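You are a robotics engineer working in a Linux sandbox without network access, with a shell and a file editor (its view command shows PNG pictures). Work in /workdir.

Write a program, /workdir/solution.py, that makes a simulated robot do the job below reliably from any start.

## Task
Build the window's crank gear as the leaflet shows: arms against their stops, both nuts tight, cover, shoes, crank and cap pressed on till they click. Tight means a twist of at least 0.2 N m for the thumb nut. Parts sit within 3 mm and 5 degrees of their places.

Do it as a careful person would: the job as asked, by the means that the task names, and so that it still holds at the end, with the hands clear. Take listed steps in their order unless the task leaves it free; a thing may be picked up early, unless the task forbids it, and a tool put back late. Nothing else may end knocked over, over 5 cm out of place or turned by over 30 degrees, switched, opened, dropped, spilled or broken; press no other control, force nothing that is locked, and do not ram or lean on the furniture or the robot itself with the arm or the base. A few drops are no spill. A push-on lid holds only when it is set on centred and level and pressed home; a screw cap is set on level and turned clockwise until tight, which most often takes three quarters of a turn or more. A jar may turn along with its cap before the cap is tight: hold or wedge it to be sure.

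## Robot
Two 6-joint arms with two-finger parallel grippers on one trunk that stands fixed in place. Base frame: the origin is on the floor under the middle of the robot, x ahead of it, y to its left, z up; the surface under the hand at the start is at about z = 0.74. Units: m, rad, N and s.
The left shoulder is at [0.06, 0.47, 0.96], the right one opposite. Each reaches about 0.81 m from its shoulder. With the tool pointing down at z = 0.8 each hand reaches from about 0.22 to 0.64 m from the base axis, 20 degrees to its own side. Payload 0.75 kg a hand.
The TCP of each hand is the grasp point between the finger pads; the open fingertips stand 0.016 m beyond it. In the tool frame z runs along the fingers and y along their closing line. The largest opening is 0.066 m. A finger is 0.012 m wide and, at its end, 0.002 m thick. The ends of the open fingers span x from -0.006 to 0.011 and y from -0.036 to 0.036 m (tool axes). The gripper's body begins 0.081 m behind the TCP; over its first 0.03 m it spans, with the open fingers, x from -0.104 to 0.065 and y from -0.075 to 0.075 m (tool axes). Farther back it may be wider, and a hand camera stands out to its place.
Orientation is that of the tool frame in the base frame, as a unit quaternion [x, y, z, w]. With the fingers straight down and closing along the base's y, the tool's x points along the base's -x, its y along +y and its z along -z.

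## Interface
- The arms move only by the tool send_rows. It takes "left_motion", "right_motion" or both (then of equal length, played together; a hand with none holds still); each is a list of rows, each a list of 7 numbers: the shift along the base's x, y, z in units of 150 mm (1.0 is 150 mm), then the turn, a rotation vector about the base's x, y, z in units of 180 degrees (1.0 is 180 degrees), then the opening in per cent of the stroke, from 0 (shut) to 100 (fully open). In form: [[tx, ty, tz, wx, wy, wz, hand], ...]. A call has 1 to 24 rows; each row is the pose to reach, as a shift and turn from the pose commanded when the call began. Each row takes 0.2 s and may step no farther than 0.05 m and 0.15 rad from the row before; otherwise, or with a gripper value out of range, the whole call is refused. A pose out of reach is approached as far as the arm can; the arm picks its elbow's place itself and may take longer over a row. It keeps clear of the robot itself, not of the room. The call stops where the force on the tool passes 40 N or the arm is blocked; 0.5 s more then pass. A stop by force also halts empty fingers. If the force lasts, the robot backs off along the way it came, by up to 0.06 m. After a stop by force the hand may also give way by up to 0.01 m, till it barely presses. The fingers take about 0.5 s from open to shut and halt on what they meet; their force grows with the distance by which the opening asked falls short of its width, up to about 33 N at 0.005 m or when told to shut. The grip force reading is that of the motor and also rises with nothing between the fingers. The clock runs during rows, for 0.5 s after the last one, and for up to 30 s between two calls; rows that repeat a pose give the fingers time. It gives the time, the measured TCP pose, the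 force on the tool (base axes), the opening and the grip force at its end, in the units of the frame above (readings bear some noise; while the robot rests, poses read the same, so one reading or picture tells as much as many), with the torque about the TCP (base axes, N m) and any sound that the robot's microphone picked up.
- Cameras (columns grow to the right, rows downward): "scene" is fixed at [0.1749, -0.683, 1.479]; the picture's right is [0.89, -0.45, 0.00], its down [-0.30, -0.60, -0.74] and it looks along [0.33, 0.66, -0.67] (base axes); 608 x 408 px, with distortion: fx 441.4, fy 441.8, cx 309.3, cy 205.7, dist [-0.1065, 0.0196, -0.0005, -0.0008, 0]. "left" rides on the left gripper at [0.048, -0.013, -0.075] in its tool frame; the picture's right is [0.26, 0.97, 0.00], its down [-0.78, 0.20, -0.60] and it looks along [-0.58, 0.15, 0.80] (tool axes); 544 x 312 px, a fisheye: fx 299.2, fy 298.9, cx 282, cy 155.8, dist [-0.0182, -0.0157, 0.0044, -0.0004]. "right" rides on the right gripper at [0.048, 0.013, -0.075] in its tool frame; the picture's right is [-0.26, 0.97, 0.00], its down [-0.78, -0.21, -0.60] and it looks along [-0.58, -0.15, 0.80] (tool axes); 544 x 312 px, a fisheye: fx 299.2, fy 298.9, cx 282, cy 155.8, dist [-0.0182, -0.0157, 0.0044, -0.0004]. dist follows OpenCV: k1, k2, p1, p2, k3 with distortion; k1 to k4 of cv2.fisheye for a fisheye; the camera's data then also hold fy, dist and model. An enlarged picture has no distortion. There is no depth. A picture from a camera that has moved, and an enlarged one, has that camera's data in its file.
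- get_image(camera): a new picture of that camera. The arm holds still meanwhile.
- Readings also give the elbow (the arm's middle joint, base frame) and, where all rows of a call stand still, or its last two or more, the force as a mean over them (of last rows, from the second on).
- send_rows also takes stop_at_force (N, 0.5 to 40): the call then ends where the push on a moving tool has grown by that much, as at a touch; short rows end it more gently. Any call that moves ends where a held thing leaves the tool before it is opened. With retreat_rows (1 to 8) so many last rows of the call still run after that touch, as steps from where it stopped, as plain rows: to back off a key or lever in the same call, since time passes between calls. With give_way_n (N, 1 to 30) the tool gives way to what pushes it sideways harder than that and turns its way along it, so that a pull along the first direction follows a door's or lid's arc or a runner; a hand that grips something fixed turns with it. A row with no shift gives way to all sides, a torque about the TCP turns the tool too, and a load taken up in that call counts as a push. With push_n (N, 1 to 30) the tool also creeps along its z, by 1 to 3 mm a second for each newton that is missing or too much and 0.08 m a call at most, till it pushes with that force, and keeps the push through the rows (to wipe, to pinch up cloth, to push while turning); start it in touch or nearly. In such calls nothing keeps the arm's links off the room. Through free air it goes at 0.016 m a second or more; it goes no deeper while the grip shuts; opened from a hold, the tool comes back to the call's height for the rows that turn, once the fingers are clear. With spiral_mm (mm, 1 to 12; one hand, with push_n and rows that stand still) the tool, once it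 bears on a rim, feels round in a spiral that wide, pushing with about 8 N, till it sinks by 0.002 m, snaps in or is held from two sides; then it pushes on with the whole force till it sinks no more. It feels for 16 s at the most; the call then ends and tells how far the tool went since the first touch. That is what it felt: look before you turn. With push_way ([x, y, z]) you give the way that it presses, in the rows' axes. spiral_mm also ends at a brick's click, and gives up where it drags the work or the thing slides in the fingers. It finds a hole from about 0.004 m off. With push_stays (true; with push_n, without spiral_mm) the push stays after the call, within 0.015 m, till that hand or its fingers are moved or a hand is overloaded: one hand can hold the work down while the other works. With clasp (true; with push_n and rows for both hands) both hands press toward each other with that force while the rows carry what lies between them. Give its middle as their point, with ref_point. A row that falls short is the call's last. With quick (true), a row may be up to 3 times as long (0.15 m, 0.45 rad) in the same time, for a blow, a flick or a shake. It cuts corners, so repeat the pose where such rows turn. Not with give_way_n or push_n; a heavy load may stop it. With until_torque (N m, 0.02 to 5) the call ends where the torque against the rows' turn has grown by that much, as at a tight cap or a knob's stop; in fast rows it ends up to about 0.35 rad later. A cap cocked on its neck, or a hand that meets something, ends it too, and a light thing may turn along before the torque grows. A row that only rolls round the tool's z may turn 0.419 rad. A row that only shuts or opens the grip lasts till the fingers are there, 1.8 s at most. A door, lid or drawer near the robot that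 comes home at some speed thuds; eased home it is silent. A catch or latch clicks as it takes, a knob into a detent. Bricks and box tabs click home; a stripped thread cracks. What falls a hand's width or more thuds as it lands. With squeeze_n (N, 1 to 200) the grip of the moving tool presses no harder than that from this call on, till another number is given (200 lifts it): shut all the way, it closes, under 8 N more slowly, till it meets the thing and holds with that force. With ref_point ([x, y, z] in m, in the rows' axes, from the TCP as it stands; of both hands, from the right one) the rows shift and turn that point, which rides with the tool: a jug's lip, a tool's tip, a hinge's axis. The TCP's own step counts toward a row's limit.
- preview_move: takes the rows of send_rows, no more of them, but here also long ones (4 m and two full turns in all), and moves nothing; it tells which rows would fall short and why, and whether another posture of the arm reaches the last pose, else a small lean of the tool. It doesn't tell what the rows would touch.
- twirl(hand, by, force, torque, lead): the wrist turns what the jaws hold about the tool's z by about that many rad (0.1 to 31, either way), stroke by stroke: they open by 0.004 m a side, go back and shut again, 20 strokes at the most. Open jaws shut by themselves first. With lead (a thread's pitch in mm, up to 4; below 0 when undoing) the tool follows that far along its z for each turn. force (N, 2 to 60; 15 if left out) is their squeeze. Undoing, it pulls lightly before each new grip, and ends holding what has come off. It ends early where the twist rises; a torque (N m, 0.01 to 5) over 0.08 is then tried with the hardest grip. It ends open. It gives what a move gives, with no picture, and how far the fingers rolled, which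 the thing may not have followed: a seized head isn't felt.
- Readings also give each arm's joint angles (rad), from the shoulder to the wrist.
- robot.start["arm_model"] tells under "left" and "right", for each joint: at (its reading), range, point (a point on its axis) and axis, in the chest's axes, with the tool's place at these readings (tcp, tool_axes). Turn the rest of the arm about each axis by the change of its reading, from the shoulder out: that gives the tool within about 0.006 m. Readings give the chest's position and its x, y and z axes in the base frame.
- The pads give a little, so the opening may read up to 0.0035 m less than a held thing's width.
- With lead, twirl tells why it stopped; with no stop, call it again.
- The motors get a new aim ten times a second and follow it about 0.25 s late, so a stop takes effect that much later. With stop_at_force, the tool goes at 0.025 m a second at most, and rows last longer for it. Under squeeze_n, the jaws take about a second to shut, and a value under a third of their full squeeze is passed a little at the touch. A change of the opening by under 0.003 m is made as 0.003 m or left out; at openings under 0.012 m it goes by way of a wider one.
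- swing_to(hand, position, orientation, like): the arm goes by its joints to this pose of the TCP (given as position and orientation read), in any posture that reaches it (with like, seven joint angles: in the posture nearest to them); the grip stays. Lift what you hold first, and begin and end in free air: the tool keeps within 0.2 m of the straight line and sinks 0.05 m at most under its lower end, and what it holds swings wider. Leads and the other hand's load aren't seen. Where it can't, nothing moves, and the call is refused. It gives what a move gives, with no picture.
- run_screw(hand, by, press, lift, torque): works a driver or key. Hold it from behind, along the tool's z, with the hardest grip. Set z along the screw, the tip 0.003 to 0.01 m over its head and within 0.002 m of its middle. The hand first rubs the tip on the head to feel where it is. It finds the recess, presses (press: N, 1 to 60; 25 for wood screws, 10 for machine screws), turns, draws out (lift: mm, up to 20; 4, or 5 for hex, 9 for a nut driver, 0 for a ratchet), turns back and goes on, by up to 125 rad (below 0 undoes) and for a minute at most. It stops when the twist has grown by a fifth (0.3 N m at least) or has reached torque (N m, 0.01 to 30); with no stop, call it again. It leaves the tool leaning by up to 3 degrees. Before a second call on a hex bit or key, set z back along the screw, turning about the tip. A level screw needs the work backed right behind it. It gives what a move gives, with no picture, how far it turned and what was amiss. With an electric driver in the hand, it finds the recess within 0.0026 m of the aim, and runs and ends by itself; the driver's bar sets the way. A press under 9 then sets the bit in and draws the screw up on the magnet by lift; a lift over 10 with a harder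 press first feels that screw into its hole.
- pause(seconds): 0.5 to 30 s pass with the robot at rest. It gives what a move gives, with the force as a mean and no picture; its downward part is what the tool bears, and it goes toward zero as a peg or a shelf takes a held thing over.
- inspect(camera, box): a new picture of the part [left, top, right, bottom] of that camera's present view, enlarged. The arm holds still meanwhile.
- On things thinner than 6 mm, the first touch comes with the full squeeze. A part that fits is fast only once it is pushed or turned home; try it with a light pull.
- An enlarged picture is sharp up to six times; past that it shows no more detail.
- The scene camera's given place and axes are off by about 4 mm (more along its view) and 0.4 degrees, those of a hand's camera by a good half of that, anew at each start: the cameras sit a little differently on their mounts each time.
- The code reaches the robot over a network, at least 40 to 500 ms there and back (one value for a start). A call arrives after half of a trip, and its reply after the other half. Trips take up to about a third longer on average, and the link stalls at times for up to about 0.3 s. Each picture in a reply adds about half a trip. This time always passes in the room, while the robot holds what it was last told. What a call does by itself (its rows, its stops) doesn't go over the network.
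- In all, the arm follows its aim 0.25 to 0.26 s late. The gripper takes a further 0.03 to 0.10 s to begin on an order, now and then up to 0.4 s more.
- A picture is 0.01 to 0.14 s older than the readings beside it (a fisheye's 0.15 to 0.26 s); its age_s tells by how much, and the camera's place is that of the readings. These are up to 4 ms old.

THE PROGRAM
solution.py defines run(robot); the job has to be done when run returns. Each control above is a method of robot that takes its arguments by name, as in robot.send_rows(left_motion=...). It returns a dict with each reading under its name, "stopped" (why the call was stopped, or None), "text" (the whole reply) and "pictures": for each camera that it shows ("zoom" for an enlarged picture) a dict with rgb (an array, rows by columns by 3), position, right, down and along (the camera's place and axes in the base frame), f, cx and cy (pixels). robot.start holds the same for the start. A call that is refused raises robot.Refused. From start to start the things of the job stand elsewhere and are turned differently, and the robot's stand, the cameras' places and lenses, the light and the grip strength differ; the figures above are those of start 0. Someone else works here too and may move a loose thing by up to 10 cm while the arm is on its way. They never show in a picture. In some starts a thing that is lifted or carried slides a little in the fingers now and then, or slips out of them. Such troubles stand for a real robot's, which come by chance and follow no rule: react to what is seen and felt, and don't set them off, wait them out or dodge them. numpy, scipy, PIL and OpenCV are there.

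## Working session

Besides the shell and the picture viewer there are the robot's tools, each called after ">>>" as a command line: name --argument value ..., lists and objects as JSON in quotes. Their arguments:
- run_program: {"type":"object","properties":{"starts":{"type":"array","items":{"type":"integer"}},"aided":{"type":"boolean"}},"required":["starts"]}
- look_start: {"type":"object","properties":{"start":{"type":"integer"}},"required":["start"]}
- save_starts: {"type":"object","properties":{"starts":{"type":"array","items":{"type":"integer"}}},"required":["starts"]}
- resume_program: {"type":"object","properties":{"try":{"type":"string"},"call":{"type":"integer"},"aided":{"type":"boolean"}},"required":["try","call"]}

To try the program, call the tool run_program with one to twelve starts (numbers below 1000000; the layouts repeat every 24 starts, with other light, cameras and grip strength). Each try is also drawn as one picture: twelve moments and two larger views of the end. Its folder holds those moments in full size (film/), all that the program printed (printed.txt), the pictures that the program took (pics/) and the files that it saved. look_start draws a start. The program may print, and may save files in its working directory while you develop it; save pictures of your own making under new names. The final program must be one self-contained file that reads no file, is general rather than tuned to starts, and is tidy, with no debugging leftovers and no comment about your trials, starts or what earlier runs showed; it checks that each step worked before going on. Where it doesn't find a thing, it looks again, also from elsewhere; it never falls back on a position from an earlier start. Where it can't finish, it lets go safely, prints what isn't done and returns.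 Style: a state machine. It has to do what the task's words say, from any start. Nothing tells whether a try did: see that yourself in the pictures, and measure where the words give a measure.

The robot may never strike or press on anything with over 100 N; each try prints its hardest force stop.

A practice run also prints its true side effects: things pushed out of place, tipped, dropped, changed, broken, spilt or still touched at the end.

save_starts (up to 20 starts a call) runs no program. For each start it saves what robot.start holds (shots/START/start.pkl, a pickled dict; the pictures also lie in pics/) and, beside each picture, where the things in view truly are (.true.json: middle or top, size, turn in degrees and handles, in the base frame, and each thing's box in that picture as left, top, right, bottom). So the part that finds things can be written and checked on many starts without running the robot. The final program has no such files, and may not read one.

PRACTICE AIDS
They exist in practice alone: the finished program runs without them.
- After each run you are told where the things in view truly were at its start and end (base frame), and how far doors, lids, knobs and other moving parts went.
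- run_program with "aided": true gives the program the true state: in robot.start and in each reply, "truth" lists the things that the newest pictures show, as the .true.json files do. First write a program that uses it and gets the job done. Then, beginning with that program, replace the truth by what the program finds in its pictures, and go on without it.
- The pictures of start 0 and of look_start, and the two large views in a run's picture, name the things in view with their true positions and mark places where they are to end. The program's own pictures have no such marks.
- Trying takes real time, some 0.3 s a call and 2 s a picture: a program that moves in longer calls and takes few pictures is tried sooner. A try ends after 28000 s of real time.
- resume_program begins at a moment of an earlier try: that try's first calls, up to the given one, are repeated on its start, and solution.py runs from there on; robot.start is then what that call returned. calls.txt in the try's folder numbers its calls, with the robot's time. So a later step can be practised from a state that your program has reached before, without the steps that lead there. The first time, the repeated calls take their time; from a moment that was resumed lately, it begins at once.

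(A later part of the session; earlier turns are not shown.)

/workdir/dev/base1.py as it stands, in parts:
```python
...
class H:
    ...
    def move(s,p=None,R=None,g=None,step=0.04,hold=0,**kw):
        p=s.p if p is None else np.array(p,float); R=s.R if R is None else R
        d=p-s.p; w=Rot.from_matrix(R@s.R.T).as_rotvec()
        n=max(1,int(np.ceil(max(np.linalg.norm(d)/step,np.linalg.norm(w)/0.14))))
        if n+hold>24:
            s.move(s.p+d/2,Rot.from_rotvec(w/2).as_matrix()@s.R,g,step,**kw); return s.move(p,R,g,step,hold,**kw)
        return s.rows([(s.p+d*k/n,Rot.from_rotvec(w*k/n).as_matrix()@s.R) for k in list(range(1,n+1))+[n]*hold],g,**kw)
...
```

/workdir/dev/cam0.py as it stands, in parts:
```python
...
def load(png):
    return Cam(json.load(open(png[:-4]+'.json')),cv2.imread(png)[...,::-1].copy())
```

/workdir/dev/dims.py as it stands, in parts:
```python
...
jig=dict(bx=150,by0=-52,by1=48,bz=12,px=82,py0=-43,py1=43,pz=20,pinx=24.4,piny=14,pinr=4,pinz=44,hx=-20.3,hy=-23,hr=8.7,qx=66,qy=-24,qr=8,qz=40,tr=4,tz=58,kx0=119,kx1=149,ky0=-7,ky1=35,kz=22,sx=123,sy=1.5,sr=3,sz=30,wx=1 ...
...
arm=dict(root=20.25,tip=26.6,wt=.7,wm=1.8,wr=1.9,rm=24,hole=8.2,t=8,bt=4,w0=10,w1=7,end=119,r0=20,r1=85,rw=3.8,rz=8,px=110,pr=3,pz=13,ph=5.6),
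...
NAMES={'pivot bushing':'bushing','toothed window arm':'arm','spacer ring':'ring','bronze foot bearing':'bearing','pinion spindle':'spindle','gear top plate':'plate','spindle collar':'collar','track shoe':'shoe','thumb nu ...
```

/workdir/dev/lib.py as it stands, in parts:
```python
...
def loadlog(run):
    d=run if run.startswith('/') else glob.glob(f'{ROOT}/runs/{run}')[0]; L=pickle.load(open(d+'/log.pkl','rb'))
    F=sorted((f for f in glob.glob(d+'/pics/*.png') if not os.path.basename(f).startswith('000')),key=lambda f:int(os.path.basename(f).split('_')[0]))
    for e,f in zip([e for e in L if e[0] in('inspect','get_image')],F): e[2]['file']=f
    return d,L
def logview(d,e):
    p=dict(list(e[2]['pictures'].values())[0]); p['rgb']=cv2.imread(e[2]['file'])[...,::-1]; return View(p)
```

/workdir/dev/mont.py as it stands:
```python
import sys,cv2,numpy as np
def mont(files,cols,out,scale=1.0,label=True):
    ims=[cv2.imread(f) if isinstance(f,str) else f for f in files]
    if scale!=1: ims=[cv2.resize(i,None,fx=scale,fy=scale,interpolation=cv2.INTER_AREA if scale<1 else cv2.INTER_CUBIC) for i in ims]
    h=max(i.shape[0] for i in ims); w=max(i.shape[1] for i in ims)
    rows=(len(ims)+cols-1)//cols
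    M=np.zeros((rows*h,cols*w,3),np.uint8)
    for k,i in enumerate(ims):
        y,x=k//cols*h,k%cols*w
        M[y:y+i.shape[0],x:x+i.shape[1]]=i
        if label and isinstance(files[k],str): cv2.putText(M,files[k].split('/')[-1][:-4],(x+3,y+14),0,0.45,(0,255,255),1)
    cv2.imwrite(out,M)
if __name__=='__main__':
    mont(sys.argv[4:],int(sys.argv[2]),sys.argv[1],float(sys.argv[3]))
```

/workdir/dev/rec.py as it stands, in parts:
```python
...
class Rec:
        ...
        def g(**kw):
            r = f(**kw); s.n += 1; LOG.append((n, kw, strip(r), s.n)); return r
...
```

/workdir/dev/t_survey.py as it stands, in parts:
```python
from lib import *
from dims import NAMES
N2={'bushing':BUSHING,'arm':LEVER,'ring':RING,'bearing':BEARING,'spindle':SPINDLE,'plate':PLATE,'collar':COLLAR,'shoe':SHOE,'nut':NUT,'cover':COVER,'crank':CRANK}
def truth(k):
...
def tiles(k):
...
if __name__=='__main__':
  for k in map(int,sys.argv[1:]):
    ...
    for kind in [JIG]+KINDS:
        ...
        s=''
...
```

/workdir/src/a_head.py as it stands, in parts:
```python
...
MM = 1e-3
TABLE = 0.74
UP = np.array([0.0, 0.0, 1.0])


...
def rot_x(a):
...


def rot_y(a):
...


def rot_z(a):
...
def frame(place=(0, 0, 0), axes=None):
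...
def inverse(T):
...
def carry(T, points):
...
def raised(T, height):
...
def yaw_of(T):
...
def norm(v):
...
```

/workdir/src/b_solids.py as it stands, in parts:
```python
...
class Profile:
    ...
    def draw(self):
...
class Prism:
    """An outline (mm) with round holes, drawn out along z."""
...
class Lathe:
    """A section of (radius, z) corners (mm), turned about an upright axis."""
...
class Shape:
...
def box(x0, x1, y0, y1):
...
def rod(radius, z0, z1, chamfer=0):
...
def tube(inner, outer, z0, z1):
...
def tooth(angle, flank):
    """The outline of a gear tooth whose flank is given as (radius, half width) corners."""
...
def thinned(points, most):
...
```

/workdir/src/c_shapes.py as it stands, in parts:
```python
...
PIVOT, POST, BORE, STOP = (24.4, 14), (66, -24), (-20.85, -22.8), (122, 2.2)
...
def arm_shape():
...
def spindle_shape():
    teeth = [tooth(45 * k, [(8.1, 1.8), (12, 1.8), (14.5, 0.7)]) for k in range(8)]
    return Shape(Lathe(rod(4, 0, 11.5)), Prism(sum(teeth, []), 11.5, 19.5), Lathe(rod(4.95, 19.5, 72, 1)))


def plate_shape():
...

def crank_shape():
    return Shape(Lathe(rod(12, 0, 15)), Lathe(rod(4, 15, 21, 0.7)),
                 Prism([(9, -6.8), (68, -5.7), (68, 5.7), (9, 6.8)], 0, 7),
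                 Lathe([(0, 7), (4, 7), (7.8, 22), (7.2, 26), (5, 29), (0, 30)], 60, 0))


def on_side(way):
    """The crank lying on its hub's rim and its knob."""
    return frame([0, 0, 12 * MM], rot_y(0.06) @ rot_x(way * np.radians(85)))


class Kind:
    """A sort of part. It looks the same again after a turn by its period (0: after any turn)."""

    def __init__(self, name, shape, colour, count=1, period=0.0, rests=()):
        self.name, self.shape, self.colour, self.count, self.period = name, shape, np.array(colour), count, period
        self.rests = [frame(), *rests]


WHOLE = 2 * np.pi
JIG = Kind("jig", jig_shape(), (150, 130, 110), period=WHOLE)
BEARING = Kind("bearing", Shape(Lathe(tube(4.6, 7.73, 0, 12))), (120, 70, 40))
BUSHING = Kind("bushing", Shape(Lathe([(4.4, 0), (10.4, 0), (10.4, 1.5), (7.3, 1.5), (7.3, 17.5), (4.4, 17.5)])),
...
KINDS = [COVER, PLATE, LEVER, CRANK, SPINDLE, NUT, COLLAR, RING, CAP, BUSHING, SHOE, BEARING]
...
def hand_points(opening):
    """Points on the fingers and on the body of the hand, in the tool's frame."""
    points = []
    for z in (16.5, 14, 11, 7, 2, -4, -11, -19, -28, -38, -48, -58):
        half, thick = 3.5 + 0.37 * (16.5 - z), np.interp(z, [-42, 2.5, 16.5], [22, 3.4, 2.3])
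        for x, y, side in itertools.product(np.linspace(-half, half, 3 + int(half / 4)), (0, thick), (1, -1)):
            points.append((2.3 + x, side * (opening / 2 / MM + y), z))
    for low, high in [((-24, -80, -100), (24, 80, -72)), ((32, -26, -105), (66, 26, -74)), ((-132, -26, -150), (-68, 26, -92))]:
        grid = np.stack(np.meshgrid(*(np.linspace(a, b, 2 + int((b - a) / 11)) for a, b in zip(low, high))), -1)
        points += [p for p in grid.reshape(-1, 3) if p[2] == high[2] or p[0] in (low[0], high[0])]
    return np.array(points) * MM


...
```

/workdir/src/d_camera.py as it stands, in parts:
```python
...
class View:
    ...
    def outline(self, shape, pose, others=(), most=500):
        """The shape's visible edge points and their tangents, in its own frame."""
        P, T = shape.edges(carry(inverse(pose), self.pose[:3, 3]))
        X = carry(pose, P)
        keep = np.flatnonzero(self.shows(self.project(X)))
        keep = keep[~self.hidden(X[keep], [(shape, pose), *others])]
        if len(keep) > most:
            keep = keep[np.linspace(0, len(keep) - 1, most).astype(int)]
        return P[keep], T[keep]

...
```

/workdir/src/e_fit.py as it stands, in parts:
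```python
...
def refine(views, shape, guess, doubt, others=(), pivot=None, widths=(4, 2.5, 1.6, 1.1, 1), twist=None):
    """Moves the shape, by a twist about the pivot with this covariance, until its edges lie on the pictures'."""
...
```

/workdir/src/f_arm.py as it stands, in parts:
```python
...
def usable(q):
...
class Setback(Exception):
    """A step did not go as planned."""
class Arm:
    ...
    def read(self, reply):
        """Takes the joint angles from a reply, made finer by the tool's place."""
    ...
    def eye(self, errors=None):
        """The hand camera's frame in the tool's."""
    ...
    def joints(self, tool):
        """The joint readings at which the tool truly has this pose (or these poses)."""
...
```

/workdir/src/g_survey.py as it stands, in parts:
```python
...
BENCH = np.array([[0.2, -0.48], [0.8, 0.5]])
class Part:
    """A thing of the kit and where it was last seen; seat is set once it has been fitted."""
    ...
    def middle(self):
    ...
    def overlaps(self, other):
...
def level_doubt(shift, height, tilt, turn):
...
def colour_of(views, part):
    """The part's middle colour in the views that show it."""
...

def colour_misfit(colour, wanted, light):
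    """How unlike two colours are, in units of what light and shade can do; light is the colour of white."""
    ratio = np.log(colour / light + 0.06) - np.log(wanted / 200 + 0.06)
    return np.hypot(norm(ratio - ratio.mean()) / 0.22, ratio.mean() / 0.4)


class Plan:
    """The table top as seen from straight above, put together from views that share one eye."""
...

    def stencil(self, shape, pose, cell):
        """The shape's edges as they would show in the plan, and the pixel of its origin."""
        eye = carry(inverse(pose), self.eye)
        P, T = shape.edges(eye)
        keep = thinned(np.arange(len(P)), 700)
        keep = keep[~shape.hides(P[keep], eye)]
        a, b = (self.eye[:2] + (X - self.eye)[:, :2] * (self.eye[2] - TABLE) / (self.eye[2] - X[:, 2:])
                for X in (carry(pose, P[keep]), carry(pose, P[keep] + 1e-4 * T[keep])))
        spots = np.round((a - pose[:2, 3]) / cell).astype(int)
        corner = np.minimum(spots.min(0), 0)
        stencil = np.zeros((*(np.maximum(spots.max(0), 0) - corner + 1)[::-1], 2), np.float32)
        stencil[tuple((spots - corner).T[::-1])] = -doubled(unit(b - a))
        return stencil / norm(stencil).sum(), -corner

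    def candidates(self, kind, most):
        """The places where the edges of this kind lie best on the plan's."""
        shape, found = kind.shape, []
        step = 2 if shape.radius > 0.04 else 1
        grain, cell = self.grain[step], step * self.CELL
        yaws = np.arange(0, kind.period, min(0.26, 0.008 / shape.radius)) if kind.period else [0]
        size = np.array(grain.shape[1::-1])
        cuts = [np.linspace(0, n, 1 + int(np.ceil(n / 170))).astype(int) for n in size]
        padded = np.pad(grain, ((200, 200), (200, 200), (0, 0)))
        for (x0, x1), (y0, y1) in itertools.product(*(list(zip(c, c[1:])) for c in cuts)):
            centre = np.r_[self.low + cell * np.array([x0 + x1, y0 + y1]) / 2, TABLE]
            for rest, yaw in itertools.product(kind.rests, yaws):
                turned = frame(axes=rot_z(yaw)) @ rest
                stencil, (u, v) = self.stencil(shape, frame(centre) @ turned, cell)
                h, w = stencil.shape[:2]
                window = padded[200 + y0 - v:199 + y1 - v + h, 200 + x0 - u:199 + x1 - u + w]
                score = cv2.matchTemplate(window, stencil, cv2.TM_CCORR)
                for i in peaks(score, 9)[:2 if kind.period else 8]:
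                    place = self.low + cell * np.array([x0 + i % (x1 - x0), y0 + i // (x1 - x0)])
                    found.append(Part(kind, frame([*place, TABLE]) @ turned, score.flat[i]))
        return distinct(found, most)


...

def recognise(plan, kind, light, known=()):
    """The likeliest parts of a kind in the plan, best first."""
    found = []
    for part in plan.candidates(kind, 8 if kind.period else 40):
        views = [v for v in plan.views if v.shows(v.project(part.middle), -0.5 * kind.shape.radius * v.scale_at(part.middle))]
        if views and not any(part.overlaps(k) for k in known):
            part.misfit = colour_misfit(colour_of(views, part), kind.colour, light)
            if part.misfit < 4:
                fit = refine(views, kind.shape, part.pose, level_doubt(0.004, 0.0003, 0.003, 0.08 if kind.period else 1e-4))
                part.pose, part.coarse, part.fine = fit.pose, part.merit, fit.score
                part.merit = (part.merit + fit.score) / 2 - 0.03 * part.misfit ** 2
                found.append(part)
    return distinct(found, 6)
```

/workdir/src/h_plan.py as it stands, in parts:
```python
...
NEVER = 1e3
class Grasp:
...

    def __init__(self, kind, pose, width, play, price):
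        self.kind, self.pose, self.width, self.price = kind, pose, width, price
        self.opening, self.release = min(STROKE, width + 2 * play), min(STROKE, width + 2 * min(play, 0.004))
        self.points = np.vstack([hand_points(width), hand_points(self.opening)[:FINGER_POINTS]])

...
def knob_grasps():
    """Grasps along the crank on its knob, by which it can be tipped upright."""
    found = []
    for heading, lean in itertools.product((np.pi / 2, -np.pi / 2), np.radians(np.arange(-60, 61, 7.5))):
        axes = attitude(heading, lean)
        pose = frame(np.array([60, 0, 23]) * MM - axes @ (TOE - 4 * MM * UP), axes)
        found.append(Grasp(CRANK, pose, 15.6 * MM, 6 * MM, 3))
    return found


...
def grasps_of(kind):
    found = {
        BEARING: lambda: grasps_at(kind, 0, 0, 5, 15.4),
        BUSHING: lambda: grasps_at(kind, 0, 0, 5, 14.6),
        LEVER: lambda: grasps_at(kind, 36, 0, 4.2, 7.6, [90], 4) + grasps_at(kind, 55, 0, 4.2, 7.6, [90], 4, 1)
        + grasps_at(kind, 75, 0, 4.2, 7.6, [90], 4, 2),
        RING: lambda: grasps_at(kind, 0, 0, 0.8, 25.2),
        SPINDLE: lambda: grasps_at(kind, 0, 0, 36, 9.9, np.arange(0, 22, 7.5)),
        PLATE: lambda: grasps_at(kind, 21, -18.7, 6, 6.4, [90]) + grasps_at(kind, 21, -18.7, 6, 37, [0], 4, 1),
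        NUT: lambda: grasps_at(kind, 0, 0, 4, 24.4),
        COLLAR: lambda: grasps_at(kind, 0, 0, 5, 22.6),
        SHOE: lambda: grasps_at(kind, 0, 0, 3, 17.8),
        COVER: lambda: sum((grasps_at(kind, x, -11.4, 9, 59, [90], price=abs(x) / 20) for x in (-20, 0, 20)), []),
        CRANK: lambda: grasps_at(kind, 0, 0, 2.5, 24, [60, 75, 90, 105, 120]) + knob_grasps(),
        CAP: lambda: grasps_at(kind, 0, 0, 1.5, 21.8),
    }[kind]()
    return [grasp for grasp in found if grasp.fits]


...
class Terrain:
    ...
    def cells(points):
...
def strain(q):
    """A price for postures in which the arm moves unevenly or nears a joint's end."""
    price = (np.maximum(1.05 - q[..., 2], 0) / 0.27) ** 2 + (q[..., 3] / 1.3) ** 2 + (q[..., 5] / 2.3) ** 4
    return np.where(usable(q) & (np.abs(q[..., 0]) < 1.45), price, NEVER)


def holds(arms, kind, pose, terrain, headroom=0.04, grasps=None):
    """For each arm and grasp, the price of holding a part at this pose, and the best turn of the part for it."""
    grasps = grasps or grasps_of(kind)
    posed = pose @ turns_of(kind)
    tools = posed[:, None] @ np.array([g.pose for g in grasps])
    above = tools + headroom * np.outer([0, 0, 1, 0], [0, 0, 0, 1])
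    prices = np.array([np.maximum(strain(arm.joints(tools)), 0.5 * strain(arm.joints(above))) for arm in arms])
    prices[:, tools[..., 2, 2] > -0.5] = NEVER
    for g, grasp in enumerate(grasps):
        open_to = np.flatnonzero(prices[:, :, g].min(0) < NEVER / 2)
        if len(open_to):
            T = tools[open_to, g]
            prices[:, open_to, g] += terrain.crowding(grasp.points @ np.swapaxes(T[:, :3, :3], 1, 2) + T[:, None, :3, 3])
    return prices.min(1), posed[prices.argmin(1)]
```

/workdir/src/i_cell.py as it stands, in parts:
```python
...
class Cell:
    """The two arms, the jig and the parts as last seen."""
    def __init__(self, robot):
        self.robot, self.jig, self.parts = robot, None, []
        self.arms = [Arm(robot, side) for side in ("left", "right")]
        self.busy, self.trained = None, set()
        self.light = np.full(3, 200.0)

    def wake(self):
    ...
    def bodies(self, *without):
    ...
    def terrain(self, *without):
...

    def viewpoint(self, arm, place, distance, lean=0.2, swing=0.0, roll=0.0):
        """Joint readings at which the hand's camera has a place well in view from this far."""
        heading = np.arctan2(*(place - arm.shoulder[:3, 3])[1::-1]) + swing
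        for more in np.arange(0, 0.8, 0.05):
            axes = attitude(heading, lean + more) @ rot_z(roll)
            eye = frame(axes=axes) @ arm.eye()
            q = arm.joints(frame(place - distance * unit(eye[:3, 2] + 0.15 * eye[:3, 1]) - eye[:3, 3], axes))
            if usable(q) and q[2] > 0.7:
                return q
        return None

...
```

```bash
cd /workdir && python - <<'E'
p='/workdir/src/c_shapes.py'; s=open(p).read()
def rep(a,b,cnt=1):
    global s
    assert a in s,a
    s=s.replace(a,b)
rep('''    teeth = [tooth(45 * k, [(8.1, 1.8), (12, 1.8), (14.5, 0.7)]) for k in range(8)]
    return Shape(Lathe(rod(4, 0, 11.5)), Prism(sum(teeth, []), 11.5, 19.5), Lathe(rod(4.95, 19.5, 72, 1)))''',
'''    teeth = [tooth(45 * k, [(8.3, 1.55), (12, 1.9), (14.5, 0.7)]) for k in range(8)]
    return Shape(Lathe([(0, 0), (3, 0), (4, 1), (4, 11.3), (0, 11.3)]), Prism(sum(teeth, []), 11.3, 19),
                 Lathe(rod(4.95, 19, 72, 1)))''')
a=s.index("def crank_shape"); b=s.index("class Kind")
s=s[:a]+'''def crank_shape():
    return Shape(Lathe(rod(12.1, 0, 14.2)), Lathe(rod(4, 14.2, 21, 0.7)),
                 Prism([(9, -7), (66.7, -5.1), (66.7, 5.1), (9, 7)], 0.4, 7.6),
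                 Lathe([(0, 7.6), (3.85, 7.6), (4.15, 11.3), (8.5, 23.6), (7.8, 26.8), (5.7, 29.5), (0, 30.5)], 60.3, 0))


def on_side(way):
    """The crank lying on its hub's rim and its knob."""
    return frame([0, 0, 11.6 * MM], rot_y(np.radians(5.3)) @ rot_x(way * np.radians(85.5)))


def flanged(inner, foot, step, body, height):
    return Shape(Lathe([(inner, 0), (foot, 0), (foot, step), (body, step), (body, height), (inner, height)]))


'''+s[b:]
a=s.index("BEARING = Kind"); b=s.index("KINDS =")
s=s[:a]+'''BEARING = Kind("bearing", Shape(Lathe([(4.4, 0), (8, 0), (8, 12), (5.6, 12), (4.4, 10.8)])), (85, 50, 24))
BUSHING = Kind("bushing", flanged(4.45, 11.1, 1.5, 7.55, 17.5), (135, 132, 118), 2)
LEVER = Kind("toothed arm", arm_shape(), (135, 135, 135), 2, WHOLE)
RING = Kind("spacer ring", Shape(Lathe(tube(8.25, 12.95, 0, 8))), (45, 45, 45), 2)
SPINDLE = Kind("spindle", spindle_shape(), (62, 64, 58), period=WHOLE / 8)
PLATE = Kind("top plate", plate_shape(), (145, 146, 146), period=WHOLE)
NUT = Kind("thumb nut", flanged(4.3, 8, 4.3, 12.45, 14), (140, 108, 32), 2)
COLLAR = Kind("collar", flanged(5.4, 7.7, 5, 12, 14), (135, 54, 45))
SHOE = Kind("shoe", Shape(Lathe(rod(9, 0, 13, 1))), (59, 97, 143), 2)
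COVER = Kind("cover", Shape(Prism(box(-84, 84, -40.9, 18.1), 0, 24, [(*BORE, 6.3)])), (180, 184, 180), period=WHOLE)
CRANK = Kind("crank", crank_shape(), (140, 143, 140), period=WHOLE, rests=[on_side(1), on_side(-1)])
CAP = Kind("cap", Shape(Lathe([(0, 0), (11.1, 0), (11.1, 10.2), (7, 12.2), (0, 13)])), (88, 90, 98))
'''+s[b:]
rep("((32, -26, -105), (66, 26, -74))","((37, -24, -102), (65, 24, -75))")
rep("((-24, -80, -100), (24, 80, -72))","((-22, -78, -100), (22, 78, -76))")
open(p,'w').write(s)

p='/workdir/src/d_camera.py'; s=open(p).read()
rep('''        X = carry(pose, P)
        keep = np.flatnonzero(self.shows''','''        X = carry(pose, P)
        X[:, 2] = np.maximum(X[:, 2], MAT) if pose[2, 3] > TABLE - 0.004 else X[:, 2]
        P = carry(inverse(pose), X)
        keep = np.flatnonzero(self.shows''')
open(p,'w').write(s)
p='/workdir/src/a_head.py'; s=open(p).read()
rep("TABLE = 0.74\n","TABLE = 0.74\nMAT = TABLE + 0.7 * MM                  # things sink out of sight below this\n")
open(p,'w').write(s)

p='/workdir/src/h_plan.py'; s=open(p).read()
rep("0, 0, 5, 15.4)","0, 0, 5, 16)"); rep("5, 14.6)","5, 15.1)"); rep("25.2)","25.9)"); rep("24.4)","24.9)"); rep("22.6)","24)"); rep("17.8)","18)"); rep("21.8)","22.2)")
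rep("[60, 0, 23]","[60.3, 0, 23.6]"); rep("15.6 * MM, 6 * MM, 3))","17 * MM, 5 * MM, 2, firm=False))")
rep("def __init__(self, kind, pose, width, play, price):\n        self.kind, self.pose, self.width, self.price = kind, pose, width, price","def __init__(self, kind, pose, width, play, price, firm=True):\n        self.kind, self.pose, self.width, self.price, self.firm = kind, pose, width, price, firm")
rep("np.where(usable(q) & (np.abs(q[..., 0]) < 1.45), price, NEVER)","np.where(usable(q), price + (np.maximum(q[..., 2] - 2.2, 0) / 0.3) ** 2, NEVER)")
rep("0.5 * strain(arm.joints(above))) for arm in arms])","0.6 * strain(arm.joints(above))) for arm in arms])")
s+='''

class Seat:
    """A part's place in the jig (mm, degrees). It begins to engage at mouth and is let go at drop above it."""

    def __init__(self, kind, place, z, mouth, drop=0, yaw=0):
        self.kind, self.pose = kind, frame(np.array([*place, z]) * MM, rot_z(np.radians(yaw)))
        self.mouth, self.drop, self.part = mouth * MM, drop * MM, None


def mirrored(place):
    return -place[0], place[1]


def leaflet():
    """The seats of each step of the leaflet."""
    pivots, posts, pins = ((p, mirrored(p)) for p in (PIVOT, POST, (PIVOT[0] + 110, PIVOT[1] - 1.5)))
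    return [[Seat(BEARING, BORE, 12, 10, 5.5), *(Seat(BUSHING, p, 22, 23.5, 1) for p in pivots)],
            [Seat(LEVER, pivots[0], 23.5, 16, yaw=0.3), Seat(LEVER, pivots[1], 23.5, 16, yaw=179.7)],
            [*(Seat(RING, p, 31.5, 8, 1) for p in pivots), Seat(SPINDLE, BORE, 12, 12, yaw=71.5)],
            [Seat(PLATE, (0, 0), 41.2, 43)],
            [*(Seat(NUT, p, 45.2, 13) for p in posts), Seat(COLLAR, BORE, 41, 43)],
            [*(Seat(SHOE, p, 27.5, 9) for p in pins), Seat(COVER, (0, 0), 45.2, 39)],
            [Seat(CRANK, BORE, 72, 12, yaw=29)],
            [Seat(CAP, BORE, 86, 7)]]


class Move:
    """One carry: which arm takes the part by which grasp, and the part's pose before and after."""

    def __init__(self, arm, grasp, start, goal, price):
        self.arm, self.grasp, self.start, self.goal, self.price = arm, grasp, start, goal, price


def best_move(arms, kind, start, goal, firm=False):
    """The cheapest carry between two results of holds."""
    grasps = grasps_of(kind)
    prices = start[0] + goal[0] + [g.price + NEVER * (firm and not g.firm) for g in grasps]
    best = np.unravel_index(prices.argmin(), prices.shape)
    return Move(arms[best[0]], grasps[best[1]], start[1][best], goal[1][best], prices[best])


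def free_spots(part, terrain, most=60):
    """Poses on the mat in front of the jig where the part could be set down for a while."""
    kind, spots = part.kind, []
    rests = {0, int(np.argmax([rest[2, :3] @ part.pose[2, :3] for rest in kind.rests]))}
    yaws = np.arange(0, kind.period, np.pi / 8) if kind.period else [0]
    body = thinned(kind.shape.cloud, 200)
    for x, y, yaw, rest in itertools.product(np.arange(-0.21, 0.22, 0.021), np.arange(-0.23, -0.07, 0.02), yaws, rests):
        turned = frame(axes=rot_z(yaw)) @ kind.rests[rest]
        pose = terrain.jig @ frame([x, y, 0] - carry(turned, kind.shape.middle) * [1, 1, 0]) @ turned
        points = carry(pose, body)
        across, along, _ = carry(inverse(terrain.jig), points).T
        if along.min() > -0.255 and np.abs(across).max() < 0.27 and not terrain.heights[-1][terrain.cells(points)].any():
            spots.append(pose)
    return [spots[i] for i in np.random.default_rng(0).permutation(len(spots))[:most]]


def route(arms, part, seat, terrain, detour=5):
    """The carries that take a part to its seat: one, or more with stops on the mat."""
    kind = part.kind
    start = holds(arms, kind, part.pose, terrain)
    goal = holds(arms, kind, raised(terrain.jig @ seat.pose, seat.drop), terrain, seat.mouth + 0.025)
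    best = [best_move(arms, kind, start, goal, True)]
    detour *= 4 if kind is SPINDLE else 1

    def price(moves):
        return sum(move.price for move in moves) + detour * len(moves)

    if best[0].price > 1.5 * detour:
        stops = [holds(arms, kind, pose, terrain) for pose in free_spots(part, terrain)]
        firsts = [best_move(arms, kind, start, stop) for stop in stops]
        lasts = [best_move(arms, kind, stop, goal, True) for stop in stops]
        best = min([best, *map(list, zip(firsts, lasts))], key=price)
        if price(best) > 5 * detour:
            near, far = (np.argsort([m.price for m in moves])[:15] for moves in (firsts, lasts))
            best = min([best, *([firsts[i], best_move(arms, kind, stops[i], stops[j]), lasts[j]] for i in near for j in far)],
                       key=price)
    return best, price(best)
'''
open(p,'w').write(s)
E
cd dev && (python t_survey.py 0 1 2 3 4 5 > /tmp/s1.txt & python t_survey.py 6 7 8 9 10 > /tmp/s2.txt; wait); python t_sv2.py
```

```text
jig
  good c 0.5 0.57 f 0.76 0.81 m 1.2 ranks> [] miss [] col [113. 115. 108.] [99. 99. 96.] [166. 168. 171.]
  merit good min 0.61 bad max [0.45 0.46 0.47]
cover
  good c 0.77 0.81 f 0.83 0.86 m 0.4 ranks> [] miss [] col [176. 182. 175.] [170. 174. 167.] [212. 216. 216.]
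  merit good min 0.81 bad max [0.64 0.69 0.72]
top plate
  good c 0.64 0.73 f 0.74 0.83 m 0.7 ranks> [] miss [] col [136. 138. 139.] [115. 118. 114.] [201. 200. 204.]
  merit good min 0.7 bad max [0.49 0.5  0.54]
toothed arm
  good c 0.35 0.53 f 0.76 0.83 m 1.4 ranks> [] miss [(9, 2)] col [130. 132. 129.] [76. 77. 76.] [235. 249. 253.]
  merit good min 0.51 bad max [0.42 0.43 0.44]
crank
  good c 0.46 0.55 f 0.67 0.8 m 1.2 ranks> [] miss [(2, 1)] col [125. 130. 127.] [86. 91. 84.] [182. 196. 194.]
  merit good min 0.56 bad max [0.5  0.5  0.56]
spindle
  good c 0.22 0.35 f 0.71 0.74 m 0.8 ranks> [] miss [(2, 1), (3, 1), (6, 1), (9, 1)] col [54. 53. 47.] [42. 48. 44.] [57. 56. 53.]
  merit good min 0.51 bad max [0.36 0.37 0.43]
thumb nut
  good c 0.81 0.87 f 0.76 0.83 m 2.5 ranks> [] miss [] col [110.  83.  24.] [59. 48. 14.] [252. 232. 112.]
  merit good min 0.7 bad max [0.48 0.49 0.49]
collar
  good c 0.67 0.88 f 0.64 0.86 m 1.5 ranks> [] miss [] col [116.  45.  37.] [101.  41.  34.] [171.  90.  86.]
  merit good min 0.68 bad max [0.51 0.52 0.52]
spacer ring
  good c 0.34 0.79 f 0.51 0.86 m 1.2 ranks> [] miss [] col [44. 45. 43.] [26. 27. 25.] [70. 74. 76.]
  merit good min 0.42 bad max [0.5  0.53 0.6 ]
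cap
  good c 0.58 0.64 f 0.56 0.7 m 1.4 ranks> [] miss [] col [80. 85. 91.] [47. 50. 48.] [145. 139. 128.]
  merit good min 0.59 bad max [0.7  0.72 0.76]
bushing
  good c 0.76 0.84 f 0.81 0.89 m 1.4 ranks> [] miss [] col [107. 106.  92.] [71. 67. 56.] [178. 169. 151.]
  merit good min 0.76 bad max [0.57 0.59 0.6 ]
shoe
  good c 0.84 0.88 f 0.67 0.8 m 1.2 ranks> [] miss [] col [ 59.  97. 142.] [38. 62. 88.] [ 77. 117. 166.]
  merit good min 0.78 bad max [0.51 0.54 0.58]
bearing
  good c 0.79 0.89 f 0.66 0.8 m 2.3 ranks> [] miss [] col [55. 32. 15.] [48. 26.  7.] [208. 135.  84.]
  merit good min 0.63 bad max [0.47 0.5  0.57]
```

```bash
cd /workdir && python - <<'E'
p='/workdir/src/g_survey.py'; s=open(p).read()
def rep(a,b):
    global s
    assert a in s,a
    s=s.replace(a,b)
rep('''    def stencil(self, shape, pose, cell):''','''    def flat(self, X):
        """Where points show on the table top."""
        return self.eye[:2] + (X - self.eye)[:, :2] * (self.eye[2] - TABLE) / (self.eye[2] - X[:, 2:])

    def erase(self, part):
        """Takes out the edges that this part accounts for."""
        spots = (self.flat(carry(part.pose, part.kind.shape.cloud)) - self.low) / self.CELL
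        for step, grain in self.grain.items():
            mask = np.zeros(grain.shape[:2], np.uint8)
            mask[tuple(np.clip((spots[:, ::-1] / step).round().astype(int), 0, np.array(mask.shape) - 1).T)] = 1
            grain[cv2.dilate(mask, np.ones((7 - 2 * step,) * 2)) > 0] = 0

    def stencil(self, shape, pose, cell):''')
rep('''        a, b = (self.eye[:2] + (X - self.eye)[:, :2] * (self.eye[2] - TABLE) / (self.eye[2] - X[:, 2:])
                for X in (carry(pose, P[keep]), carry(pose, P[keep] + 1e-4 * T[keep])))
''','''        a, b = self.flat(carry(pose, P[keep])), self.flat(carry(pose, P[keep] + 1e-4 * T[keep]))
''')
rep('''        cuts = [np.linspace(0, n, 1 + int(np.ceil(n / 170))).astype(int) for n in size]''','''        cuts = [np.linspace(0, n, 1 + int(np.ceil(n / min(170, 5 / shape.high[2])))).astype(int) for n in size]''')
rep("step = 2 if shape.radius > 0.04 else 1","step = 2 if shape.radius > 0.042 else 1")
rep('''def recognise(plan, kind, light, known=()):
    """The likeliest parts of a kind in the plan, best first."""
    found = []
    for part in plan.candidates(kind, 8 if kind.period else 40):''','''def recognise(plan, kind, known=()):
    """The likeliest parts of a kind in the plan, best first."""
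    found = []
    for part in plan.candidates(kind, 16 if kind.period else 25):''')
rep('''            part.misfit = colour_misfit(colour_of(views, part), kind.colour, light)
            if part.misfit < 4:
                fit = refine(views, kind.shape, part.pose, level_doubt(0.004, 0.0003, 0.003, 0.08 if kind.period else 1e-4))
                part.pose, part.coarse, part.fine = fit.pose, part.merit, fit.score
                part.merit = (part.merit + fit.score) / 2 - 0.03 * part.misfit ** 2
                found.append(part)
''','''            misfit = colour_misfit(colour_of(views, part), kind.colour)
            if misfit < 4:
                doubt = level_doubt(0.004, 0.0003, 0.003, 0.1 if kind.period else 1e-4)
                fit = refine(views, kind.shape, part.pose, doubt, widths=(6, 4, 2.5, 1.6, 1.1, 1))
                found.append(Part(kind, fit.pose, 0.3 * part.merit + 0.7 * fit.score - 0.03 * misfit ** 2))
''')
rep('''def colour_misfit(colour, wanted, light):
    """How unlike two colours are, in units of what light and shade can do; light is the colour of white."""
    ratio = np.log(colour / light + 0.06) - np.log(wanted / 200 + 0.06)
    return np.hypot(norm(ratio - ratio.mean()) / 0.22, ratio.mean() / 0.4)''','''def colour_misfit(colour, wanted):
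    """How unlike two colours are, in units of what light and shade can do."""
    ratio = np.log((colour + 12) / (wanted + 12))
    return np.hypot(norm(ratio - ratio.mean()) / 0.22, ratio.mean() / 0.45)''')
open(p,'w').write(s)
p='/workdir/src/i_cell.py'; s=open(p).read()
rep("        self.light = np.full(3, 200.0)\n","        self.phantoms = []\n")
rep('''    def viewpoint(self''','''    def find_jig(self, plan):
        found = recognise(plan, JIG)
        if not found or found[0].merit < 0.5:
            raise Setback("the jig is not to be seen")
        pose = found[0].pose
        self.jig = Part(JIG, frame([*pose[:2, 3], TABLE], rot_z(yaw_of(pose))))

    def find_parts(self, plan, kinds=KINDS):
        """Adds the parts of these kinds that are still missing from the list and show in the plan."""
        for part in (self.jig, *self.parts):
            plan.erase(part)
        for kind in kinds:
            missing = kind.count - sum(part.kind is kind for part in self.parts)
            for part in recognise(plan, kind, [p for p in self.phantoms if p.kind is kind]) if missing > 0 else ():
                x, y, _ = carry(inverse(self.jig.pose), part.middle)
                if missing and part.merit > 0.45 and abs(x) < 0.45 and y < 0.22 and not any(map(part.overlaps, self.parts)):
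                    self.parts.append(part)
                    plan.erase(part)
                    missing -= 1

    def viewpoint(self''')
open(p,'w').write(s)
E
cd dev && cat > t_survey.py <<'E'
from lib import *
from dims import NAMES
N2={'bushing':BUSHING,'arm':LEVER,'ring':RING,'bearing':BEARING,'spindle':SPINDLE,'plate':PLATE,'collar':COLLAR,'shoe':SHOE,'nut':NUT,'cover':COVER,'crank':CRANK}
def truth(k):
    return [(N2[NAMES[t['name']]],t) for t in json.load(open(f'/workdir/shots/{k}/pics/000_scene.true.json'))['things'] if t['name'] in NAMES]
def tiles(k):
    d,L=loadlog(f'010_start{k}'); return [logview(d,e) for e in L if e[0]=='inspect' and e[1]['camera']=='scene']
class Stub:
    def __init__(s,k): s.start=pickle.load(open(f'/workdir/shots/{k}/start.pkl','rb'))
    def get_image(s,camera):
        p=dict(s.e[2]['pictures'][camera]); p['rgb']=cv2.imread(s.e[2]['file'])[...,::-1]; return dict(pictures={camera:p})
def cell(k):
    c=Cell(Stub(k)); J,P=pickle.load(open(f'/tmp/sv{k}.pkl','rb')); c.jig=Part(JIG,J); KN={q.name:q for q in KINDS}; c.parts=[Part(KN[n],p,m) for n,p,m in P]; return c
if __name__=='__main__':
  for k in map(int,sys.argv[1:]):
    t0=time.time(); plan=Plan(tiles(k),BENCH); T=truth(k); c=Cell(Stub(k)); c.find_jig(plan); c.find_parts(plan); s=''
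    for p in c.parts:
        d=min([norm(p.middle[:2]-t['centre'][:2]) for q,t in T if q is p.kind]+[9]); s+=f' {p.kind.name[-5:]}:{p.merit:.2f}'+('' if d<.02 else f'X{(p.middle-c.jig.pose[:3,3])[:2].round(2)}')
    print(k,len(c.parts),f'{time.time()-t0:.0f}s',s); pickle.dump((c.jig.pose,[(p.kind.name,p.pose,p.merit) for p in c.parts]),open(f'/tmp/sv{k}.pkl','wb'))
E
(python t_survey.py 0 1 2 3 4 5 > /tmp/s1.txt & python t_survey.py 6 7 8 9 10 > /tmp/s2.txt; wait); cat /tmp/s1.txt /tmp/s2.txt
```

```text
0 17 37s  cover:0.82 plate:0.73 d arm:0.75 d arm:0.75 crank:0.60 indle:0.63 b nut:0.82 b nut:0.77 ollar:0.86  ring:0.85  ring:0.83 cap:0.69X[-0.06  0.17] shing:0.89 shing:0.87 shoe:0.85 shoe:0.80 aring:0.75
1 17 37s  cover:0.87 plate:0.80 d arm:0.79 d arm:0.73 crank:0.75 indle:0.68 b nut:0.84 b nut:0.81 ollar:0.85  ring:0.86  ring:0.81 cap:0.70X[-0.08  0.15] shing:0.88 shing:0.83 shoe:0.87 shoe:0.81 aring:0.80
2 17 36s  cover:0.86 plate:0.81 d arm:0.77 d arm:0.75 crank:0.70 indle:0.67 b nut:0.87 b nut:0.86 ollar:0.89  ring:0.88  ring:0.86 cap:0.65X[-0.13  0.18] shing:0.86 shing:0.82 shoe:0.87 shoe:0.87 aring:0.80
3 16 37s  cover:0.82 plate:0.76 d arm:0.76 d arm:0.75 crank:0.68 indle:0.69 b nut:0.84 b nut:0.79 ollar:0.87  ring:0.87  ring:0.45 cap:0.52X[-0.1  -0.02] shing:0.86 shoe:0.89 shoe:0.86 aring:0.86
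4 17 34s  cover:0.86 plate:0.83 d arm:0.72 d arm:0.71 crank:0.68 indle:0.74 b nut:0.77 b nut:0.70 ollar:0.69  ring:0.87  ring:0.73 cap:0.73X[-0.11  0.09] shing:0.81 shing:0.53X[0.19 0.45] shoe:0.80 shoe:0.76 aring:0.61
5 17 36s  cover:0.87 plate:0.81 d arm:0.77 d arm:0.74 crank:0.72 indle:0.65 b nut:0.83 b nut:0.78 ollar:0.89  ring:0.84  ring:0.82 cap:0.71X[-0.04  0.19] shing:0.87 shing:0.86 shoe:0.80 shoe:0.80 aring:0.79
6 17 37s  cover:0.82 plate:0.79 d arm:0.77 d arm:0.77 crank:0.67 indle:0.73 b nut:0.86 b nut:0.85 ollar:0.85  ring:0.85  ring:0.83 cap:0.66X[-0.16  0.11] shing:0.82 shing:0.78 shoe:0.83 shoe:0.82 aring:0.79
7 17 36s  cover:0.89 plate:0.83 d arm:0.64 d arm:0.60 crank:0.77 indle:0.66 b nut:0.84 b nut:0.83 ollar:0.86  ring:0.83  ring:0.83 cap:0.62X[-0.1   0.17] shing:0.90 shing:0.87 shoe:0.80 shoe:0.79 aring:0.77
8 16 36s  cover:0.88 plate:0.83 d arm:0.78 d arm:0.74 crank:0.76 indle:0.72 b nut:0.82 b nut:0.68 ollar:0.76  ring:0.79  ring:0.76 cap:0.70X[-0.14  0.11] shing:0.88 shoe:0.80 shoe:0.74 aring:0.69
9 16 39s  cover:0.86 plate:0.72 d arm:0.60 crank:0.73 indle:0.66 b nut:0.79 b nut:0.78 ollar:0.69  ring:0.85  ring:0.82 cap:0.72X[-0.09  0.01] shing:0.90 shing:0.89 shoe:0.81 shoe:0.78 aring:0.77
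10 17 38s  cover:0.82 plate:0.76 d arm:0.73 d arm:0.69 crank:0.69 indle:0.62 b nut:0.83 b nut:0.83 ollar:0.87  ring:0.85  ring:0.82 cap:0.64X[-0.14  0.13] shing:0.87 shing:0.80 shoe:0.82 shoe:0.82 aring:0.79
```

```bash
cd /workdir && python - <<'E'
p='/workdir/src/i_cell.py'; s=open(p).read()
a=s.index("    def find_parts("); b=s.index("    def viewpoint(")
s=s[:a]+'''    def missing(self, kind):
        return kind.count - sum(part.kind is kind for part in self.parts)

    def find_parts(self, plan):
        """Adds the parts that are missing from the list and show in the plan, large ones and clear ones first."""
        for kinds, least in ((KINDS[:5], 0.55), (KINDS[5:], 0.55), (KINDS, 0.47)):
            for part in (self.jig, *self.parts):
                plan.erase(part)
            found = [part for kind in kinds if self.missing(kind) for part in recognise(plan, kind, self.may_lie)]
            for part in sorted(found, key=lambda p: -p.merit):
                if part.merit > least and self.missing(part.kind) and self.may_lie(part):
                    self.parts.append(part)

    def may_lie(self, part):
        """Whether a loose part could be there: at this station, and not where something else is."""
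        x, y, _ = carry(inverse(self.jig.pose), part.middle)
        others = [self.jig, *self.parts, *(p for p in self.phantoms if p.kind is part.kind)]
        return abs(x) < 0.42 and y < 0.22 and not any(map(part.overlaps, others))

'''+s[b:]
open(p,'w').write(s)
p='/workdir/src/g_survey.py'; s=open(p).read()
s=s.replace("def recognise(plan, kind, known=()):","def recognise(plan, kind, possible=lambda part: True):")
s=s.replace("for part in plan.candidates(kind, 16 if kind.period else 25):","for part in itertools.islice(filter(possible, plan.candidates(kind, 80)), 12 if kind.period else 25):")
s=s.replace("        if views and not any(part.overlaps(k) for k in known):\n","        if views:\n")
open(p,'w').write(s)
E
cd dev; (python t_survey.py 3 4 > /tmp/s1.txt & python t_survey.py 8 9 > /tmp/s2.txt; wait); cat /tmp/s1.txt /tmp/s2.txt; cat > /tmp/o.py <<'E'
import sys; sys.path.insert(0,'/workdir/dev')
from t_survey import *
ims=[]
for k in (3,9):
    d,L=loadlog(f'010_start{k}'); v=[logview(d,e) for e in L if e[0]=='get_image'][0]; c=cell(k); ims.append(draw(v,[c.jig.body]+c.bodies(),1))
mont(ims,2,'/tmp/a.png')
E
python /tmp/o.py
```

```text
3 15 37s  cover:0.82 d arm:0.76 plate:0.76 d arm:0.75 indle:0.69 crank:0.68 shoe:0.89 shing:0.88 ollar:0.87  ring:0.87 shing:0.86 aring:0.86 shoe:0.86 b nut:0.84 b nut:0.79
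4 17 38s  cover:0.86 plate:0.83 indle:0.74 d arm:0.72 d arm:0.71 crank:0.68  ring:0.87 shing:0.86 shing:0.81 shoe:0.80 b nut:0.77 shoe:0.76  ring:0.73 b nut:0.70 ollar:0.69 cap:0.62X[-0.12  0.13] aring:0.61
8 17 38s  cover:0.88 plate:0.83 d arm:0.78 crank:0.76 d arm:0.74 indle:0.72 shing:0.88 shing:0.87 b nut:0.82 shoe:0.80  ring:0.79 ollar:0.76  ring:0.76 shoe:0.74 cap:0.70X[-0.09  0.07] aring:0.69 b nut:0.68
9 16 40s  cover:0.86 crank:0.73 plate:0.72 indle:0.66 d arm:0.60 shing:0.90 shing:0.89  ring:0.85  ring:0.82 shoe:0.81 b nut:0.79 shoe:0.78 b nut:0.78 aring:0.77 cap:0.72X[-0.09  0.01] ollar:0.69
```

View /tmp/a.png

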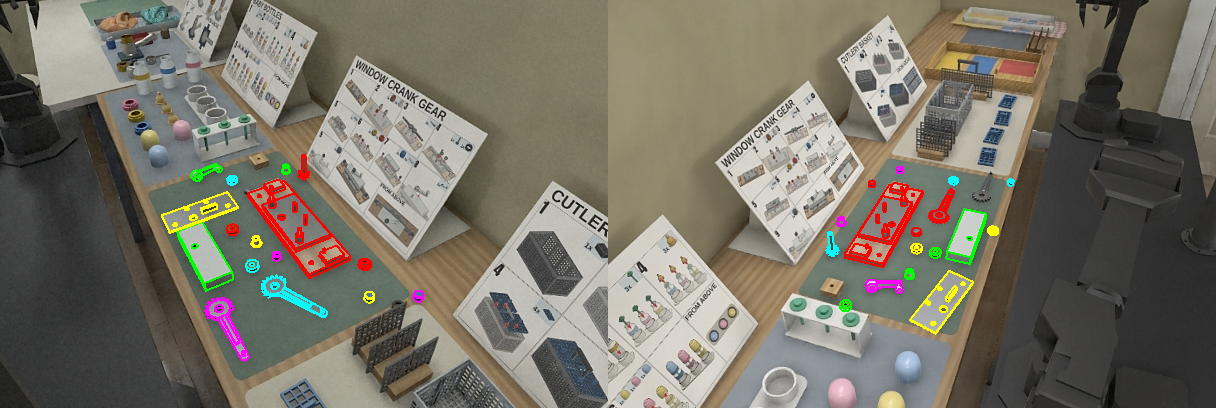

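```bash
cd /workdir/dev; cat > t_route.py <<'E'
from t_survey import *
def order(c,step):
    best=None
    for seat in step:
        if seat.part is None:
            for p in c.parts:
                if p.kind is seat.kind and p.seat is None:
                    m,pr=route(c.arms,p,seat,c.terrain(p))
                    if best is None or pr<best[0]: best=(pr,seat,p,m)
            return best
for k in map(int,sys.argv[1:]):
    c=cell(k); t0=time.time(); s=''
    for step in leaflet():
        for seat in step:
            b=order(c,[seat])
            if b is None: s+=f' {seat.kind.name[-4:]}:none'; continue
            pr,seat,p,m=b; seat.part=p; p.seat=seat; p.pose=c.jig.pose@seat.pose
            s+=f' {p.kind.name[-4:]}:'+'>'.join(f'{x.arm.side[0]}{x.price:.0f}' for x in m)
    print(k,c.jig.pose[:2,3].round(2),f'{time.time()-t0:.0f}s',s)
E
(python t_route.py 0 1 2 3 4 5 > /tmp/s1.txt & python t_route.py 6 7 8 9 10 > /tmp/s2.txt; wait); cat /tmp/s1.txt /tmp/s2.txt
```

```text
0 [ 0.53 -0.03] 8s  ring:r1 hing:r1 hing:l2  arm:r1  arm:r1>l2 ring:r1 ring:l2 ndle:l2 late:r1  nut:r0  nut:l1 llar:l2 shoe:r1 shoe:r9>l1 over:r2 rank:l6 cap:l1
1 [0.53 0.07] 8s  ring:l0 hing:l2 hing:l1  arm:l4  arm:l1 ring:r3 ring:r0>l1 ndle:l0 late:l2  nut:l1  nut:l0 llar:l2 shoe:r1 shoe:r0>l1 over:l1 rank:l1000 cap:l0
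2 [ 0.54 -0.04] 12s  ring:r1 hing:r1 hing:l3  arm:r1  arm:r1>l4 ring:r1 ring:r9 ndle:l1 late:r1  nut:r0  nut:l1 llar:l1 shoe:r0 shoe:r9>l1 over:r2 rank:l6>l4 cap:r1
3 [ 0.54 -0.03] 6s  ring:r0 hing:r1 hing:l2  arm:r2  arm:r1>l2 ring:r1 ring:none ndle:l1 late:r3  nut:r0  nut:l1 llar:l1 shoe:r0 shoe:r2>l0 over:r2 rank:l4>l1 cap:none
4 [ 0.54 -0.09] 5s  ring:r0 hing:r1 hing:r1  arm:r1  arm:r5 ring:r1 ring:r6 ndle:l2 late:r2  nut:r0  nut:r1 llar:r0 shoe:r0 shoe:r9 over:r1 rank:r2 cap:r1
5 [0.59 0.07] 9s  ring:l0 hing:l2 hing:l2  arm:r1000  arm:r0>l3 ring:l2 ring:r1>l1 ndle:l3 late:l6  nut:l1  nut:l0 llar:l1 shoe:r2 shoe:r2>l0 over:l3 rank:l10>l1 cap:l1
6 [0.49 0.01] 11s  ring:r0 hing:l2 hing:l1  arm:r1  arm:r1>l0 ring:r1 ring:r17 ndle:l0 late:r1  nut:r0  nut:l0 llar:l0 shoe:r1 shoe:r0>l0 over:l1 rank:l4>l0 cap:l0
7 [0.53 0.06] 12s  ring:l0 hing:l1 hing:l1  arm:l4  arm:r0>l0 ring:r2 ring:l1001 ndle:l0 late:l2  nut:r1  nut:l0 llar:l0 shoe:r1 shoe:r7>l0 over:l1 rank:l1000 cap:l0
8 [0.53 0.06] 6s  ring:r2 hing:l2 hing:l1  arm:r5  arm:r0>l1 ring:r2 ring:r4 ndle:l0 late:l4  nut:r1  nut:l0 llar:l0 shoe:r1 shoe:r3>l0 over:l1 rank:l4>l0 cap:l0
9 [0.55 0.06] 5s  ring:l3 hing:l2 hing:l4  arm:r5  arm:none ring:l2 ring:r5 ndle:l0 late:l7  nut:l1  nut:l0 llar:l1 shoe:r1 shoe:r1>l0 over:l2 rank:l8>l0 cap:l0
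10 [ 0.53 -0.03] 5s  ring:r0 hing:r1 hing:r2  arm:r1  arm:r1>l2 ring:r1 ring:r3 ndle:r0 late:r1  nut:r0  nut:l1 llar:l1 shoe:r0 shoe:r4>l0 over:r2 rank:l5 cap:r1
```

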